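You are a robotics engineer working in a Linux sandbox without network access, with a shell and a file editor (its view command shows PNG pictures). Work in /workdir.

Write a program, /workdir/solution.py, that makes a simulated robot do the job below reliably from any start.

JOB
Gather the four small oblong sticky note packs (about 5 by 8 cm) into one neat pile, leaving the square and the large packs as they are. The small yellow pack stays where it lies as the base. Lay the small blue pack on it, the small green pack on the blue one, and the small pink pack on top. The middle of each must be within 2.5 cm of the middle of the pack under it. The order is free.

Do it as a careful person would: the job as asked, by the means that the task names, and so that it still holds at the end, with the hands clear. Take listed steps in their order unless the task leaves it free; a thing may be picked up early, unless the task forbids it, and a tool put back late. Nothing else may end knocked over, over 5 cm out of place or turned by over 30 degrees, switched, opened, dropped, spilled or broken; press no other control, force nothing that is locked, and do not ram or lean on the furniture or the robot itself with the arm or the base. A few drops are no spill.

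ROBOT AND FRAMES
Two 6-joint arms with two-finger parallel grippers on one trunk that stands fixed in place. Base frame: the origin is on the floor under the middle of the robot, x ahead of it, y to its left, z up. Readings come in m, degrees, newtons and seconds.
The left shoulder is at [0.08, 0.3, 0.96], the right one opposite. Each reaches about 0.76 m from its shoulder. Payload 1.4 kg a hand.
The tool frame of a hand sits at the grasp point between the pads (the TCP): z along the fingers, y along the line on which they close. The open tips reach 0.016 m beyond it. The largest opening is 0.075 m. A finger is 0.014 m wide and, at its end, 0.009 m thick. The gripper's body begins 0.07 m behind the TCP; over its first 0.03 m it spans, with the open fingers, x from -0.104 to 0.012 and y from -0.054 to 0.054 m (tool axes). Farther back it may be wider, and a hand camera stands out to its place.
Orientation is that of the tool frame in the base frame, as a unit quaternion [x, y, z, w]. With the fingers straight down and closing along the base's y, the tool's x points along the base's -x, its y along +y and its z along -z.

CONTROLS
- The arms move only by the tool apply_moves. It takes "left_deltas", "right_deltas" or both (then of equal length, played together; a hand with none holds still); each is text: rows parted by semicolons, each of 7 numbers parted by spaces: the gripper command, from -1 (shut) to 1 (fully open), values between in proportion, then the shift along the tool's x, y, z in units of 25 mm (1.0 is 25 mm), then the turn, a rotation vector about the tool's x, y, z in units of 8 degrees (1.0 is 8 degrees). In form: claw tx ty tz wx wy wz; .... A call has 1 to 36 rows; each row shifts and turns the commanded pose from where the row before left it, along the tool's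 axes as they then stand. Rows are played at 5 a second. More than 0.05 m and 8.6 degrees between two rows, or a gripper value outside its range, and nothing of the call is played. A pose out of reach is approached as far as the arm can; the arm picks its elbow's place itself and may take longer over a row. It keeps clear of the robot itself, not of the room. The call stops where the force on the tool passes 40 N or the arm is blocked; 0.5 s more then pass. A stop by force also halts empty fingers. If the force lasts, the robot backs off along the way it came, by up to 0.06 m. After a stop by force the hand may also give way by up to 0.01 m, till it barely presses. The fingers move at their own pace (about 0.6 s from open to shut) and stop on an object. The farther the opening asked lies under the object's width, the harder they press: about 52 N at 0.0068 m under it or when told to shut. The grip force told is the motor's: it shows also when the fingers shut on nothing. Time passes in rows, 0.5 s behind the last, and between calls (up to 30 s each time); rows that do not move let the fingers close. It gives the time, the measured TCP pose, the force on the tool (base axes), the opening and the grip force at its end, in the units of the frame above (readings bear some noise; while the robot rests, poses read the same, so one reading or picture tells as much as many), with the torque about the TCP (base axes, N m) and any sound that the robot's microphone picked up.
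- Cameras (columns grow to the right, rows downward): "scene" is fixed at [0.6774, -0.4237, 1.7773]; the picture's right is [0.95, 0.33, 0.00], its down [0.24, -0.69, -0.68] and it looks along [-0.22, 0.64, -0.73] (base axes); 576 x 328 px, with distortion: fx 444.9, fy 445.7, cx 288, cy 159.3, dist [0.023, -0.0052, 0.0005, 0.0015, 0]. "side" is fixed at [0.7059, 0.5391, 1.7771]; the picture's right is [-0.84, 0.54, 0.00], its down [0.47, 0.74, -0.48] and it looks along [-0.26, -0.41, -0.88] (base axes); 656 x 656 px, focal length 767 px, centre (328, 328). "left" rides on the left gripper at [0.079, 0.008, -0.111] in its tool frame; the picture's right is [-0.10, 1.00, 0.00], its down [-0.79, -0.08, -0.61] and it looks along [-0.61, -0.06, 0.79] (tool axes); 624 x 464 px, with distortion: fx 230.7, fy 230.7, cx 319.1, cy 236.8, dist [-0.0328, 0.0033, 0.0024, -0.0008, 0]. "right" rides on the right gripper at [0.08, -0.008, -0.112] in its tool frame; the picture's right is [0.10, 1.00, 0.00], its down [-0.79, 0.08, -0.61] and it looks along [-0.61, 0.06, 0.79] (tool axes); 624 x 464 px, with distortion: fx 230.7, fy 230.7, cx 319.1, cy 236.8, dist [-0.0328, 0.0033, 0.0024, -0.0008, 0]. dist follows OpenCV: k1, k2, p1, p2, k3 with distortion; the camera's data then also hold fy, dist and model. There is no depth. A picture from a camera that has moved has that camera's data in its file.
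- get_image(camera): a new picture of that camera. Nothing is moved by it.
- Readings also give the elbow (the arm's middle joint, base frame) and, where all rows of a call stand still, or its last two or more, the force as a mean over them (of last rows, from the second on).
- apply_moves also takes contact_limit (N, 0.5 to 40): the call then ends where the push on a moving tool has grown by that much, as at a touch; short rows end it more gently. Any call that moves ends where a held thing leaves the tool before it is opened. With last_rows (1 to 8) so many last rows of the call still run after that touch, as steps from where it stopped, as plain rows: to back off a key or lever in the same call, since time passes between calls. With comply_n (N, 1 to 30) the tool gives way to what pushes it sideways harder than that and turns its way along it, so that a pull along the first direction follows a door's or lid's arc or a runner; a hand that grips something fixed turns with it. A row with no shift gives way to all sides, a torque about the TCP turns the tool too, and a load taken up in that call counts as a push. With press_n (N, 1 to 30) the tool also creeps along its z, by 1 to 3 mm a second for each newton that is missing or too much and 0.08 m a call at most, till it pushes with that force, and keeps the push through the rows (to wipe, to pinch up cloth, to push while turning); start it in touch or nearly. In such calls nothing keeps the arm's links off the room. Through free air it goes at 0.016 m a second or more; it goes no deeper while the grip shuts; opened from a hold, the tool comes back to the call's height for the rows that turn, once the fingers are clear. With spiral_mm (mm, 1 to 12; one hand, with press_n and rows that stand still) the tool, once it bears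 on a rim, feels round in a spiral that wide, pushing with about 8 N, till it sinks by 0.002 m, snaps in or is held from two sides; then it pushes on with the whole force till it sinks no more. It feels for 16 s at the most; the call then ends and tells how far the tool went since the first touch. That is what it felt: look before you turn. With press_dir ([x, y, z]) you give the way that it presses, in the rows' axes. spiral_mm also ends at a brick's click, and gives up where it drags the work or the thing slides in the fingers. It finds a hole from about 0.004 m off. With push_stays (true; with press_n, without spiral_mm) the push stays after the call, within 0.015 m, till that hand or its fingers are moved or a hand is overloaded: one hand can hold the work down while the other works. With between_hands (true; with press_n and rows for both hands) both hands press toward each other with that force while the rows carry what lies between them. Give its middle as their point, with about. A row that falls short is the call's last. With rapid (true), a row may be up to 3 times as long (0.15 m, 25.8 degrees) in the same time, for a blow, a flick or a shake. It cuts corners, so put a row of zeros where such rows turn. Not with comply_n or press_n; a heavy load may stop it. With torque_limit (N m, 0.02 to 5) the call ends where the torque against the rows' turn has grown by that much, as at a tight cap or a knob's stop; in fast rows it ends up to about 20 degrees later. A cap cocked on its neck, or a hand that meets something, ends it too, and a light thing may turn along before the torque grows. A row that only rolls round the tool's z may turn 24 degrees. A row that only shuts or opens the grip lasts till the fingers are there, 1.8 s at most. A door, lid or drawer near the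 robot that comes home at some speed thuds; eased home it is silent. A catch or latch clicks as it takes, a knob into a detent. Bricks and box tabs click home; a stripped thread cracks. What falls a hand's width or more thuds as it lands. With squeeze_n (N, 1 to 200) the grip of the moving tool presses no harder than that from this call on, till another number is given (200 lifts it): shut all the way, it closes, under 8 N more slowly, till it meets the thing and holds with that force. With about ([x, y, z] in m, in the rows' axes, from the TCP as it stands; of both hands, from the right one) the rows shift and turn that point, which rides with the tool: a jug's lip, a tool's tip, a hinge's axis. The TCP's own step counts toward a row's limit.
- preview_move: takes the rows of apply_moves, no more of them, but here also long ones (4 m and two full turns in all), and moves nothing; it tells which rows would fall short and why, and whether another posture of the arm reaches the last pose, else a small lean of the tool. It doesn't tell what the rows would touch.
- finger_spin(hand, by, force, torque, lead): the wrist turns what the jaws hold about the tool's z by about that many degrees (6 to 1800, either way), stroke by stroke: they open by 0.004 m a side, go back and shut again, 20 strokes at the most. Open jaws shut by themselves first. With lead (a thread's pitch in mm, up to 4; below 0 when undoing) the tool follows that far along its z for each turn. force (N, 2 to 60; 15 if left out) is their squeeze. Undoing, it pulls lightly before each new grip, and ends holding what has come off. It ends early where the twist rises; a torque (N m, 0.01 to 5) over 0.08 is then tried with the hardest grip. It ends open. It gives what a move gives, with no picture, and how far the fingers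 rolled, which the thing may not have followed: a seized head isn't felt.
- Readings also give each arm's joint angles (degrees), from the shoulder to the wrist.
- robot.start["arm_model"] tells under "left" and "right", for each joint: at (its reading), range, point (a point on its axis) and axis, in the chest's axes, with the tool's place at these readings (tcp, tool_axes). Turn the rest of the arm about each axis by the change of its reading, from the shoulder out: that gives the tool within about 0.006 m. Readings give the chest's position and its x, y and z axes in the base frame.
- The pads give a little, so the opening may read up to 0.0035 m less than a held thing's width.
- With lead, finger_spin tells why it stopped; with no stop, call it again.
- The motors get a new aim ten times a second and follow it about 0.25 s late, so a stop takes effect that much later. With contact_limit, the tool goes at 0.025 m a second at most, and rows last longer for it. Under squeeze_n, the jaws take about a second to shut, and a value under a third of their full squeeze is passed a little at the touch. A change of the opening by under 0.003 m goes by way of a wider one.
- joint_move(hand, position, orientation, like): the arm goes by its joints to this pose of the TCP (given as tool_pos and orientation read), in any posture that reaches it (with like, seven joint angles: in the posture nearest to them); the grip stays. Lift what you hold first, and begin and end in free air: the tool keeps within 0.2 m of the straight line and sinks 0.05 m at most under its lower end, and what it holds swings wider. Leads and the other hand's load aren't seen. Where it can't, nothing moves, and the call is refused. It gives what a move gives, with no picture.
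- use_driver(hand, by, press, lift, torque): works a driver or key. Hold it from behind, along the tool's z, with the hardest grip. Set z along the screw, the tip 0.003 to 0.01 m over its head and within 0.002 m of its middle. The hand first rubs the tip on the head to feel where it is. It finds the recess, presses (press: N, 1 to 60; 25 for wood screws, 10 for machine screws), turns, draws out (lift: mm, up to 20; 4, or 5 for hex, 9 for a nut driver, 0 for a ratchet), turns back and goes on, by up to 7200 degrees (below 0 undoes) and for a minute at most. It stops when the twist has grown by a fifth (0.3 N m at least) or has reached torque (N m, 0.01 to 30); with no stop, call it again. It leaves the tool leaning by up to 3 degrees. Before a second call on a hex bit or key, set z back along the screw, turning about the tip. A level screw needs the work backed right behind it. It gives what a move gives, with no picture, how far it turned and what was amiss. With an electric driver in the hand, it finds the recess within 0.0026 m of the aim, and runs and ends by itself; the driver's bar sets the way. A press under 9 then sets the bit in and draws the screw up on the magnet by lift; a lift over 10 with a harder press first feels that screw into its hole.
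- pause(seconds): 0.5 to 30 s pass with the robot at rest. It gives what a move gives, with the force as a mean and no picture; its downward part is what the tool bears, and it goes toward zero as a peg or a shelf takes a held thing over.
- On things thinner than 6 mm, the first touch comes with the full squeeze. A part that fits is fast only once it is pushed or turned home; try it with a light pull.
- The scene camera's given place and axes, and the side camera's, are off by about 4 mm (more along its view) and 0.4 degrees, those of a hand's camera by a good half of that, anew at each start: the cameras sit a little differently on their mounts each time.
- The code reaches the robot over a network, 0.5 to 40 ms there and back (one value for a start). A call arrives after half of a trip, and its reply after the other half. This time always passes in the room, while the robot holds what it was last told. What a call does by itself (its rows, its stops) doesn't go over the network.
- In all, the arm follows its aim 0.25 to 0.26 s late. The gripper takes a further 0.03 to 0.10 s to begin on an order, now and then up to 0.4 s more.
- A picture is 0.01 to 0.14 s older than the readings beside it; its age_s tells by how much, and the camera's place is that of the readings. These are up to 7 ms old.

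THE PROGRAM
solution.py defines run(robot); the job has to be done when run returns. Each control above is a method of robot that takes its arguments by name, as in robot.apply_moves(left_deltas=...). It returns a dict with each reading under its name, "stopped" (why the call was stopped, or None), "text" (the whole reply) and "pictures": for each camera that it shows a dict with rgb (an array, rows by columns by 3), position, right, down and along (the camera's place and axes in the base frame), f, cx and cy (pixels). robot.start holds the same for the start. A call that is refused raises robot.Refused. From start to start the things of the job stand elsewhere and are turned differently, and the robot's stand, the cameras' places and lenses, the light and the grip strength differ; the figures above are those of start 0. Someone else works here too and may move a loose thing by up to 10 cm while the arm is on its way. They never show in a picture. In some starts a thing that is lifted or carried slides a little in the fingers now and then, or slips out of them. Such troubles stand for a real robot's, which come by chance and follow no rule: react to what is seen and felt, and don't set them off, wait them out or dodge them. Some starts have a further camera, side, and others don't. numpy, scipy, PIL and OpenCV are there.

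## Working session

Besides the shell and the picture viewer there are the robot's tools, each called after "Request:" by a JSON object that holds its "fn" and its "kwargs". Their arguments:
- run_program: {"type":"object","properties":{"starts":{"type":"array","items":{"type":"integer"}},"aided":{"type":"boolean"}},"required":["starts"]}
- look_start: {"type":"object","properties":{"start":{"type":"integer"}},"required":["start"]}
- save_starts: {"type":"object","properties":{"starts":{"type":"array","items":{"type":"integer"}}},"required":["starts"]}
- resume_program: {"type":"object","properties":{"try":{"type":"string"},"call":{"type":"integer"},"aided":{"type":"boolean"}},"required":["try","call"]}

Start 0 reads:
time_s: 0.0
left_tool_pos: [0.3976, 0.2992, 0.8852]
left_orientation: [0.003, 1.0, -0.004, 0.002]
left_force: [0.3, 0.5, -0.4]
left_ft_torque: [-0.02, 0.02, -0.02]
left_finger_gap: 0.075
left_gripper_force: 0.2
left_joint angles: [0.0, 26.7, 0.0, 93.2, 59.9, 89.6, -0.3]
left_elbow: [0.1985, 0.2986, 1.1993]
right_tool_pos: [0.3068, -0.3002, 0.8844]
right_orientation: [0.001, 1.0, 0.003, 0.003]
right_force: [0.3, -0.9, 0.0]
right_ft_torque: [0.04, -0.01, 0.0]
right_finger_gap: 0.075
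right_gripper_force: 0.0
right_joint angles: [-0.3, 8.0, 0.0, 118.3, 53.4, 89.6, -0.2]
right_elbow: [0.1184, -0.2998, 1.2214]
chest position: [0.0, -0.0, 0.96]
chest axes: [[1.0, 0.0, 0.0], [0.0, 1.0, 0.0], [0.0, 0.0, 1.0]]
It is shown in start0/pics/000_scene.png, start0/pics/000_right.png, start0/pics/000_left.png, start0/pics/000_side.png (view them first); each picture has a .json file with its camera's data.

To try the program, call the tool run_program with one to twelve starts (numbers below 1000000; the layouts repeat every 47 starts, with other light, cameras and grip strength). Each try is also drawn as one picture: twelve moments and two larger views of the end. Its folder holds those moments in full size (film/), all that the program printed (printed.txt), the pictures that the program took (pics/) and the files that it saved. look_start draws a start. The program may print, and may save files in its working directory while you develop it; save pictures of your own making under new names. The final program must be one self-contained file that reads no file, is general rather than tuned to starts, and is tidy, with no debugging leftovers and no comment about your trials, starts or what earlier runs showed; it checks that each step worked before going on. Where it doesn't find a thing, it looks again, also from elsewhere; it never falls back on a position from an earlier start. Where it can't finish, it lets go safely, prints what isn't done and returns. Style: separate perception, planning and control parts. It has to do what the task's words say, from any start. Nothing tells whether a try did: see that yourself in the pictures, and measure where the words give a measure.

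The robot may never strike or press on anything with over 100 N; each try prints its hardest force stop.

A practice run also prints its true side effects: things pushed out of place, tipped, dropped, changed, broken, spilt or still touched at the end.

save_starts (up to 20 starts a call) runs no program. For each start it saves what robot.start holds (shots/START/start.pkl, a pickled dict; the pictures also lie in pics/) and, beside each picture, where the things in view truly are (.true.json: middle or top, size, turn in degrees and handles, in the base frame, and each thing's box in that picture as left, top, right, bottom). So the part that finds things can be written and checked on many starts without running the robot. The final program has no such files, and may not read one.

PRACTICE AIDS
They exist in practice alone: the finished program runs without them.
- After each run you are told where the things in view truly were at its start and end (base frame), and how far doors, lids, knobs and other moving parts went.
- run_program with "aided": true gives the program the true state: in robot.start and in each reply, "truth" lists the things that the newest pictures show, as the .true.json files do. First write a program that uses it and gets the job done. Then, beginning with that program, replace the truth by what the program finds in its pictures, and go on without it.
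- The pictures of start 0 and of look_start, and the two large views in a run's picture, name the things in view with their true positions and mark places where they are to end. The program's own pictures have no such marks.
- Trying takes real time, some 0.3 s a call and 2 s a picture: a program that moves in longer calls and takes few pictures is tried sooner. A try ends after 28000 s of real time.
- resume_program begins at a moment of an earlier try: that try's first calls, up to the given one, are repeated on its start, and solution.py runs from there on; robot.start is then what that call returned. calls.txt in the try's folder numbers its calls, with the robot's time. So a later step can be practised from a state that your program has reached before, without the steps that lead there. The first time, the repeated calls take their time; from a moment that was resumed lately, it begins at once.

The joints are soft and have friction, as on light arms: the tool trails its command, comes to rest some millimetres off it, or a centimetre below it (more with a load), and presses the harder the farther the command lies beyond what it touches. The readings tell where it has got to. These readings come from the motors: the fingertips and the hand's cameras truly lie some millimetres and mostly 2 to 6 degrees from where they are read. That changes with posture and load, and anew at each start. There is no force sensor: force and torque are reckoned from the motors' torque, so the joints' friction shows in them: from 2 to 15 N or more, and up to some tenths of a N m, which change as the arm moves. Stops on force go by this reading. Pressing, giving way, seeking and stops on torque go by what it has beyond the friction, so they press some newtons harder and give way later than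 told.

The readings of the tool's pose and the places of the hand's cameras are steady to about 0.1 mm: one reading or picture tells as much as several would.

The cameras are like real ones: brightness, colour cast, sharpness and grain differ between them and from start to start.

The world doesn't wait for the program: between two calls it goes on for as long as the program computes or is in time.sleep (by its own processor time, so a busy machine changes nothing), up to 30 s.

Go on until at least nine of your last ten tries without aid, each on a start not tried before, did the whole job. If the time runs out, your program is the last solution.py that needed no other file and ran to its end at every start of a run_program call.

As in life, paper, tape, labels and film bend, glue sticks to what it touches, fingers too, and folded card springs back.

```bash
cd /workdir; ls -laR . | head -50; cat start0/pics/*.json; nproc; python -V; pip list 2>/dev/null
```

```text
.:
total 16
drwxr-xr-x  4 agent agent 4096 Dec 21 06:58 .
drwxr-xr-x 22 root  root  4096 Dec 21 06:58 ..
drwxr-xr-x  2 agent agent 4096 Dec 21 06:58 pics
drwxr-xr-x  3 agent agent 4096 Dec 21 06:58 start0

./pics:
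total 8
drwxr-xr-x 2 agent agent 4096 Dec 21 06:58 .
drwxr-xr-x 4 agent agent 4096 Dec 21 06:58 ..

./start0:
total 12
drwxr-xr-x 3 agent agent 4096 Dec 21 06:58 .
drwxr-xr-x 4 agent agent 4096 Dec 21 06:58 ..
drwxr-xr-x 2 agent agent 4096 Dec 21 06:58 pics

./start0/pics:
total 1588
drwxr-xr-x 2 agent agent   4096 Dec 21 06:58 .
drwxr-xr-x 3 agent agent   4096 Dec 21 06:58 ..
-rw-r--r-- 1 agent agent    279 Jan  1  1970 000_left.json
-rw-r--r-- 1 agent agent 364917 Jan  1  1970 000_left.png
-rw-r--r-- 1 agent agent    276 Jan  1  1970 000_right.json
-rw-r--r-- 1 agent agent 383581 Jan  1  1970 000_right.png
-rw-r--r-- 1 agent agent    274 Jan  1  1970 000_scene.json
-rw-r--r-- 1 agent agent 252294 Jan  1  1970 000_scene.png
-rw-r--r-- 1 agent agent    197 Jan  1  1970 000_side.json
-rw-r--r-- 1 agent agent 591690 Jan  1  1970 000_side.png
{"position": [0.3183, 0.3087, 0.9959], "right": [0.1037, 0.9946, -0.0071], "down": [0.7853, -0.0775, 0.6143], "along": [0.6104, -0.0694, -0.7891], "f": 230.7, "cx": 319.1, "cy": 236.8, "fy": 230.7, "dist": [-0.0328, 0.0033, 0.0024, -0.0008, 0], "model": "radial", "age_s": 0.032}{"position": [0.2274, -0.3092, 0.9964], "right": [-0.095, 0.9954, 0.007], "down": [0.7848, 0.0706, 0.6158], "along": [0.6125, 0.0641, -0.7879], "f": 230.7, "cx": 319.1, "cy": 236.8, "fy": 230.7, "dist": [-0.0328, 0.0033, 0.0024, -0.0008, 0], "model": "radial", "age_s": 0.031}{"position": [0.6774, -0.4237, 1.7773], "right": [0.9457, 0.325, 0.0], "down": [0.2378, -0.6921, -0.6816], "along": [-0.2215, 0.6446, -0.7318], "f": 444.9, "cx": 288.0, "cy": 159.3, "fy": 445.7, "dist": [0.023, -0.0052, 0.0005, 0.0015, 0], "model": "radial", "age_s": 0.026}{"position": [0.7059, 0.5391, 1.7771], "right": [-0.8448, 0.5351, 0.0], "down": [0.4688, 0.7402, -0.482], "along": [-0.2579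, -0.4072, -0.8762], "f": 766.8, "cx": 328.0, "cy": 328.0, "age_s": 0.019}2
Python 3.13.15
```

View /workdir/start0/pics/000_scene.png

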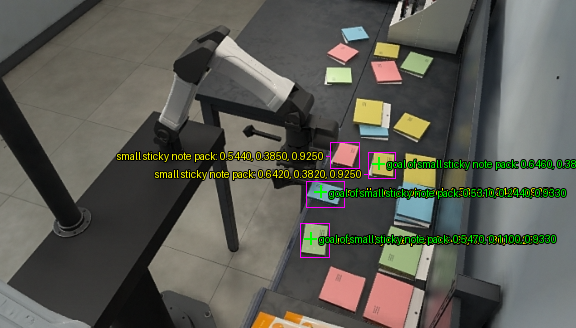

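View /workdir/start0/pics/000_right.png

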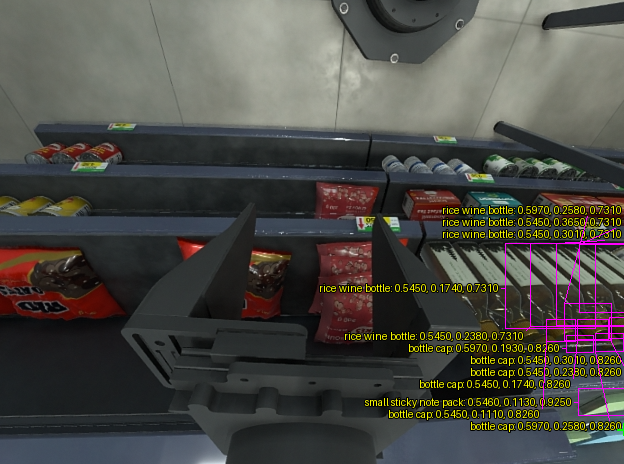

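View /workdir/start0/pics/000_left.png

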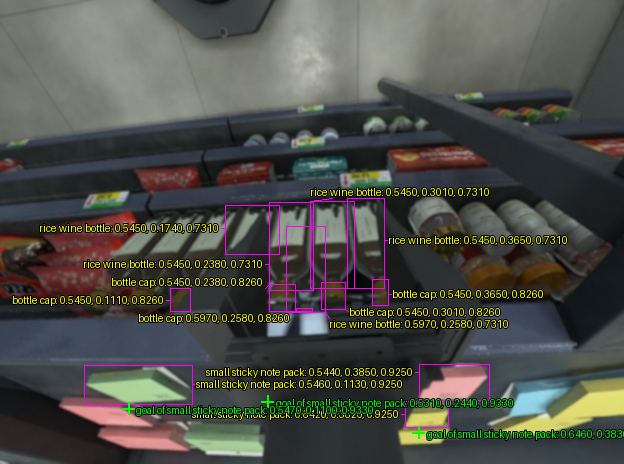

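View /workdir/start0/pics/000_side.png

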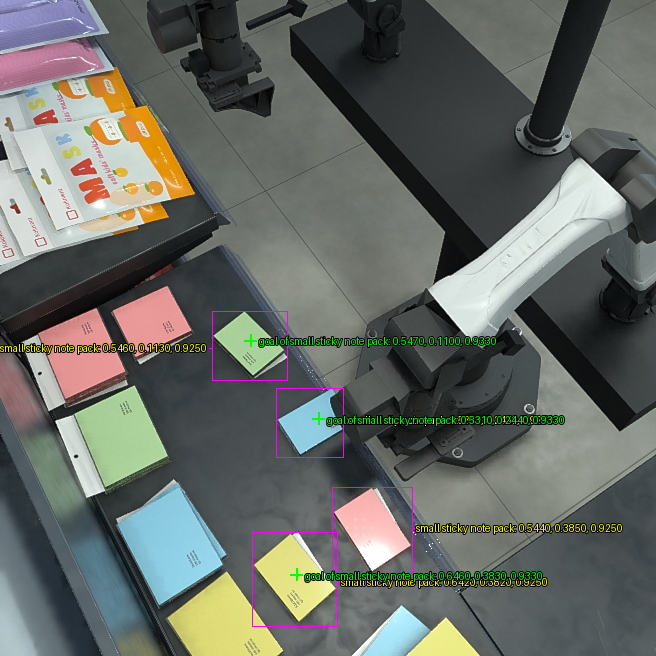

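Request:
{"fn": "save_starts", "kwargs": {"starts": [0,1,2,3,4,5,6,7,8,9,10,11,12,13,14,15,16,17,18,19]}}

```text
shots/0: start.pkl, pics/000_scene.true.json, pics/000_right.true.json, pics/000_left.true.json, pics/000_side.true.json
shots/1: start.pkl, pics/000_scene.true.json, pics/000_right.true.json, pics/000_left.true.json, pics/000_side.true.json
shots/2: start.pkl, pics/000_scene.true.json, pics/000_right.true.json, pics/000_left.true.json, pics/000_side.true.json
shots/3: start.pkl, pics/000_scene.true.json, pics/000_right.true.json, pics/000_left.true.json, pics/000_side.true.json
shots/4: start.pkl, pics/000_scene.true.json, pics/000_right.true.json, pics/000_left.true.json, pics/000_side.true.json
shots/5: start.pkl, pics/000_scene.true.json, pics/000_right.true.json, pics/000_left.true.json, pics/000_side.true.json
shots/6: start.pkl, pics/000_scene.true.json, pics/000_right.true.json, pics/000_left.true.json, pics/000_side.true.json
shots/7: start.pkl, pics/000_scene.true.json, pics/000_right.true.json, pics/000_left.true.json, pics/000_side.true.json
shots/8: start.pkl, pics/000_scene.true.json, pics/000_right.true.json, pics/000_left.true.json, pics/000_side.true.json
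shots/9: start.pkl, pics/000_scene.true.json, pics/000_right.true.json, pics/000_left.true.json, pics/000_side.true.json
shots/10: start.pkl, pics/000_scene.true.json, pics/000_right.true.json, pics/000_left.true.json, pics/000_side.true.json
shots/11: start.pkl, pics/000_scene.true.json, pics/000_right.true.json, pics/000_left.true.json, pics/000_side.true.json
shots/12: start.pkl, pics/000_scene.true.json, pics/000_right.true.json, pics/000_left.true.json, pics/000_side.true.json
shots/13: start.pkl, pics/000_scene.true.json, pics/000_right.true.json, pics/000_left.true.json, pics/000_side.true.json
shots/14: start.pkl, pics/000_scene.true.json, pics/000_right.true.json, pics/000_left.true.json, pics/000_side.true.json
shots/15: start.pkl, pics/000_scene.true.json, pics/000_right.true.json, pics/000_left.true.json, pics/000_side.true.json
shots/16: start.pkl, pics/000_scene.true.json, pics/000_right.true.json, pics/000_left.true.json, pics/000_side.true.json
shots/17: start.pkl, pics/000_scene.true.json, pics/000_right.true.json, pics/000_left.true.json, pics/000_side.true.json
shots/18: start.pkl, pics/000_scene.true.json, pics/000_right.true.json, pics/000_left.true.json, pics/000_side.true.json
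shots/19: start.pkl, pics/000_scene.true.json, pics/000_right.true.json, pics/000_left.true.json, pics/000_side.true.json
```

Request:
{"fn": "save_starts", "kwargs": {"starts": [20,21,22,23,24,25,26,27,28,29]}}

```text
shots/20: start.pkl, pics/000_scene.true.json, pics/000_right.true.json, pics/000_left.true.json, pics/000_side.true.json
shots/21: start.pkl, pics/000_scene.true.json, pics/000_right.true.json, pics/000_left.true.json, pics/000_side.true.json
shots/22: start.pkl, pics/000_scene.true.json, pics/000_right.true.json, pics/000_left.true.json, pics/000_side.true.json
shots/23: start.pkl, pics/000_scene.true.json, pics/000_right.true.json, pics/000_left.true.json, pics/000_side.true.json
shots/24: start.pkl, pics/000_scene.true.json, pics/000_right.true.json, pics/000_left.true.json, pics/000_side.true.json
shots/25: start.pkl, pics/000_scene.true.json, pics/000_right.true.json, pics/000_left.true.json, pics/000_side.true.json
shots/26: start.pkl, pics/000_scene.true.json, pics/000_right.true.json, pics/000_left.true.json, pics/000_side.true.json
shots/27: start.pkl, pics/000_scene.true.json, pics/000_right.true.json, pics/000_left.true.json, pics/000_side.true.json
shots/28: start.pkl, pics/000_scene.true.json, pics/000_right.true.json, pics/000_left.true.json, pics/000_side.true.json
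shots/29: start.pkl, pics/000_scene.true.json, pics/000_right.true.json, pics/000_left.true.json, pics/000_side.true.json
```

```bash
cd /workdir; ls shots/0 shots/0/pics; cat shots/0/pics/000_scene.true.json; echo; python -c "
import pickle
s=pickle.load(open('shots/0/start.pkl','rb'))
for k,v in s.items():
    if k=='pictures':
        for c,p in v.items(): print(c,{a:(b if a!='rgb' else b.shape) for a,b in p.items()})
    else: print(k,':',v)
"; python -c "import cv2,scipy,numpy;print(cv2.__version__,scipy.__version__,numpy.__version__)"; free -g; which gcc g++
```

```text
shots/0:
pics
start.pkl

shots/0/pics:
000_left.json
000_left.png
000_left.true.json
000_right.json
000_right.png
000_right.true.json
000_scene.json
000_scene.png
000_scene.true.json
000_side.json
000_side.png
000_side.true.json
{"time_s": 0.0, "things": [{"name": "small sticky note pack", "centre": [0.531, 0.244, 0.925], "size": [0.079, 0.054, 0.01], "yaw": 0.0, "tilt": 0, "foot_top_z": [0.92, 0.93], "box": [306, 181, 344, 207]}, {"name": "small sticky note pack", "centre": [0.642, 0.382, 0.925], "size": [0.079, 0.061, 0.01], "yaw": -82.0, "tilt": 0, "foot_top_z": [0.92, 0.93], "box": [368, 152, 395, 178]}, {"name": "small sticky note pack", "centre": [0.546, 0.113, 0.925], "size": [0.084, 0.054, 0.01], "yaw": -79.0, "tilt": 0, "foot_top_z": [0.92, 0.93], "box": [300, 223, 329, 257]}, {"name": "small sticky note pack", "centre": [0.544, 0.385, 0.925], "size": [0.079, 0.059, 0.01], "yaw": -90.0, "tilt": 0, "foot_top_z": [0.92, 0.93], "box": [330, 142, 359, 168]}, {"name": "bottle cap", "centre": [0.545, 0.301, 0.826], "size": [0.029, 0.029, 0.02], "yaw": -91.0, "tilt": 0, "foot_top_z": [0.816, 0.836]}, {"name": "bottle cap", "centre": [0.545, 0.238, 0.826], "size": [0.029, 0.029, 0.02], "yaw": -89.0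, "tilt": 0, "foot_top_z": [0.816, 0.836]}, {"name": "bottle cap", "centre": [0.545, 0.365, 0.826], "size": [0.029, 0.029, 0.02], "yaw": -87.0, "tilt": 0, "foot_top_z": [0.816, 0.836]}, {"name": "bottle cap", "centre": [0.545, 0.174, 0.826], "size": [0.029, 0.029, 0.02], "yaw": -94.0, "tilt": 0, "foot_top_z": [0.816, 0.836]}, {"name": "bottle cap", "centre": [0.597, 0.258, 0.826], "size": [0.029, 0.029, 0.02], "yaw": -90.0, "tilt": 0, "foot_top_z": [0.816, 0.836]}, {"name": "rice wine bottle", "centre": [0.545, 0.301, 0.731], "size": [0.062, 0.045, 0.203], "yaw": -91.0, "tilt": 0, "foot_top_z": [0.63, 0.833]}, {"name": "bottle cap", "centre": [0.597, 0.193, 0.826], "size": [0.029, 0.029, 0.02], "yaw": -86.0, "tilt": 0, "foot_top_z": [0.816, 0.836]}, {"name": "rice wine bottle", "centre": [0.545, 0.238, 0.731], "size": [0.062, 0.045, 0.203], "yaw": -89.0, "tilt": 0, "foot_top_z": [0.63, 0.833]}, {"name": "rice wine bottle", "centre": [0.545, 0.365, 0.731], "size": [0.062, 0.045, 0.203], "yaw": -87.0, "tilt": 0, "foot_top_z": [0.63, 0.833]}, {"name": "bottle cap", "centre": [0.545, 0.111, 0.826], "size": [0.029, 0.029, 0.02], "yaw": -85.0, "tilt": 0, "foot_top_z": [0.816, 0.836]}, {"name": "rice wine bottle", "centre": [0.545, 0.174, 0.731], "size": [0.062, 0.045, 0.203], "yaw": -94.0, "tilt": 0, "foot_top_z": [0.63, 0.833]}, {"name": "rice wine bottle", "centre": [0.597, 0.258, 0.731], "size": [0.062, 0.045, 0.203], "yaw": -90.0, "tilt": 0, "foot_top_z": [0.63, 0.833]}]}
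stopped : None
text : time_s: 0.0
left_tool_pos: [0.3976, 0.2992, 0.8852]
left_orientation: [0.003, 1.0, -0.004, 0.002]
left_force: [0.3, 0.5, -0.4]
left_ft_torque: [-0.02, 0.02, -0.02]
left_finger_gap: 0.075
left_gripper_force: 0.2
left_joint angles: [0.0, 26.7, 0.0, 93.2, 59.9, 89.6, -0.3]
left_elbow: [0.1985, 0.2986, 1.1993]
right_tool_pos: [0.3068, -0.3002, 0.8844]
right_orientation: [0.001, 1.0, 0.003, 0.003]
right_force: [0.3, -0.9, 0.0]
right_ft_torque: [0.04, -0.01, 0.0]
right_finger_gap: 0.075
right_gripper_force: 0.0
right_joint angles: [-0.3, 8.0, 0.0, 118.3, 53.4, 89.6, -0.2]
right_elbow: [0.1184, -0.2998, 1.2214]
chest position: [0.0, -0.0, 0.96]
chest axes: [[1.0, 0.0, 0.0], [0.0, 1.0, 0.0], [0.0, 0.0, 1.0]]
time_s : 0.0
left_tool_pos : [0.3976, 0.2992, 0.8852]
left_orientation : [0.003, 1.0, -0.004, 0.002]
left_force : [0.3, 0.5, -0.4]
left_ft_torque : [-0.02, 0.02, -0.02]
left_finger_gap : 0.075
left_gripper_force : 0.2
left_joint angles : [0.0, 26.7, 0.0, 93.2, 59.9, 89.6, -0.3]
left_elbow : [0.1985, 0.2986, 1.1993]
right_tool_pos : [0.3068, -0.3002, 0.8844]
right_orientation : [0.001, 1.0, 0.003, 0.003]
right_force : [0.3, -0.9, 0.0]
right_ft_torque : [0.04, -0.01, 0.0]
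right_finger_gap : 0.075
right_gripper_force : 0.0
right_joint angles : [-0.3, 8.0, 0.0, 118.3, 53.4, 89.6, -0.2]
right_elbow : [0.1184, -0.2998, 1.2214]
chest position : [0.0, -0.0, 0.96]
chest axes : [[1.0, 0.0, 0.0], [0.0, 1.0, 0.0], [0.0, 0.0, 1.0]]
scene {'position': array([ 0.6774, -0.4237,  1.7773]), 'right': array([0.9457, 0.325 , 0.    ]), 'down': array([ 0.2378, -0.6921, -0.6816]), 'along': array([-0.2215,  0.6446, -0.7318]), 'f': 444.9, 'cx': 288.0, 'cy': 159.3, 'fy': 445.7, 'dist': array([ 0.023 , -0.0052,  0.0005,  0.0015,  0.    ]), 'model': 'radial', 'age_s': 0.026, 'rgb': (328, 576, 3)}
right {'position': array([ 0.2274, -0.3092,  0.9964]), 'right': array([-0.095 ,  0.9954,  0.007 ]), 'down': array([0.7848, 0.0706, 0.6158]), 'along': array([ 0.6125,  0.0641, -0.7879]), 'f': 230.7, 'cx': 319.1, 'cy': 236.8, 'fy': 230.7, 'dist': array([-0.0328,  0.0033,  0.0024, -0.0008,  0.    ]), 'model': 'radial', 'age_s': 0.031, 'rgb': (464, 624, 3)}
left {'position': array([0.3183, 0.3087, 0.9959]), 'right': array([ 0.1037,  0.9946, -0.0071]), 'down': array([ 0.7853, -0.0775,  0.6143]), 'along': array([ 0.6104, -0.0694, -0.7891]), 'f': 230.7, 'cx': 319.1, 'cy': 236.8, 'fy': 230.7, 'dist': array([-0.0328,  0.0033,  0.0024, -0.0008,  0.    ]), 'model': 'radial', 'age_s': 0.032, 'rgb': (464, 624, 3)}
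side {'position': array([0.7059, 0.5391, 1.7771]), 'right': array([-0.8448,  0.5351,  0.    ]), 'down': array([ 0.4688,  0.7402, -0.482 ]), 'along': array([-0.2579, -0.4072, -0.8762]), 'f': 766.8, 'cx': 328.0, 'cy': 328.0, 'age_s': 0.019, 'rgb': (656, 656, 3)}
arm_model : {'left': {'at': [-0.01, 26.72, 0.0, 93.2, 59.91, 89.58, -0.3], 'range': [[-148.0, 173.0], [-88.0, 118.0], [0.0, 0.0], [2.0, 175.0], [-88.0, 88.0], [2.0, 178.0], [-118.0, 118.0]], 'point': [[0.06, 0.3, -0.0409], [0.08, 0.3, 0.0], [0.08, 0.3, 0.0], [0.1987, 0.3, 0.2358], [0.441, 0.3, 0.1656], [0.4807, 0.3001, 0.0917], [0.4413, 0.2998, 0.0563]], 'axis': [[0.0, 0.0, -1.0], [-0.0002, 1.0, 0.0], [0.0, 0.0, 0.0], [-0.0002, 1.0, 0.0], [-0.0002, 1.0, 0.0], [1.0, 0.0002, 0.0029], [-0.0029, 0.0074, 1.0]], 'slides': [False, False, False, False, False, False, False], 'tcp': [0.3977, 0.2991, -0.0748], 'tool_axes': [[-1.0, 0.0051, -0.0029], [0.0051, 1.0, -0.0073], [0.0029, -0.0074, -1.0]]}, 'right': {'at': [-0.3, 7.96, 0.0, 118.31, 53.44, 89.55, -0.23], 'range': [[-148.0, 173.0], [-88.0, 118.0], [0.0, 0.0], [2.0, 175.0], [-88.0, 88.0], [2.0, 178.0], [-118.0, 118.0]], 'point': [[0.06, -0.3, -0.0409], [0.08, -0.3001, 0.0], [0.08, -0.3001, 0.0], [0.1165, -0.3003, 0.2615], [0.3496, -0.3015, 0.1649], [0.3894, -0.3017, 0.0911], [0.3501, -0.3012, 0.0556]], 'axis': [[0.0, 0.0, 1.0], [0.0052, 1.0, 0.0], [0.0, 0.0, 0.0], [0.0052, 1.0, 0.0], [0.0052, 1.0, 0.0], [-1.0, 0.0052, -0.005], [0.0051, 0.0078, -1.0]], 'slides': [False, False, False, False, False, False, False], 'tcp': [0.3068, -0.3002, -0.0756], 'tool_axes': [[-1.0, 0.0012, -0.0051], [0.0011, 1.0, 0.0078], [0.0051, 0.0078, -1.0]]}}
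4.12.0 1.16.1 2.3.5
               total        used        free      shared  buff/cache   available
Mem:               3           0           3           0           0           3
Swap:              0           0           0which: no gcc in (/usr/local/sbin:/usr/local/bin:/usr/sbin:/usr/bin:/sbin:/bin)
which: no g++ in (/usr/local/sbin:/usr/local/bin:/usr/sbin:/usr/bin:/sbin:/bin)
```

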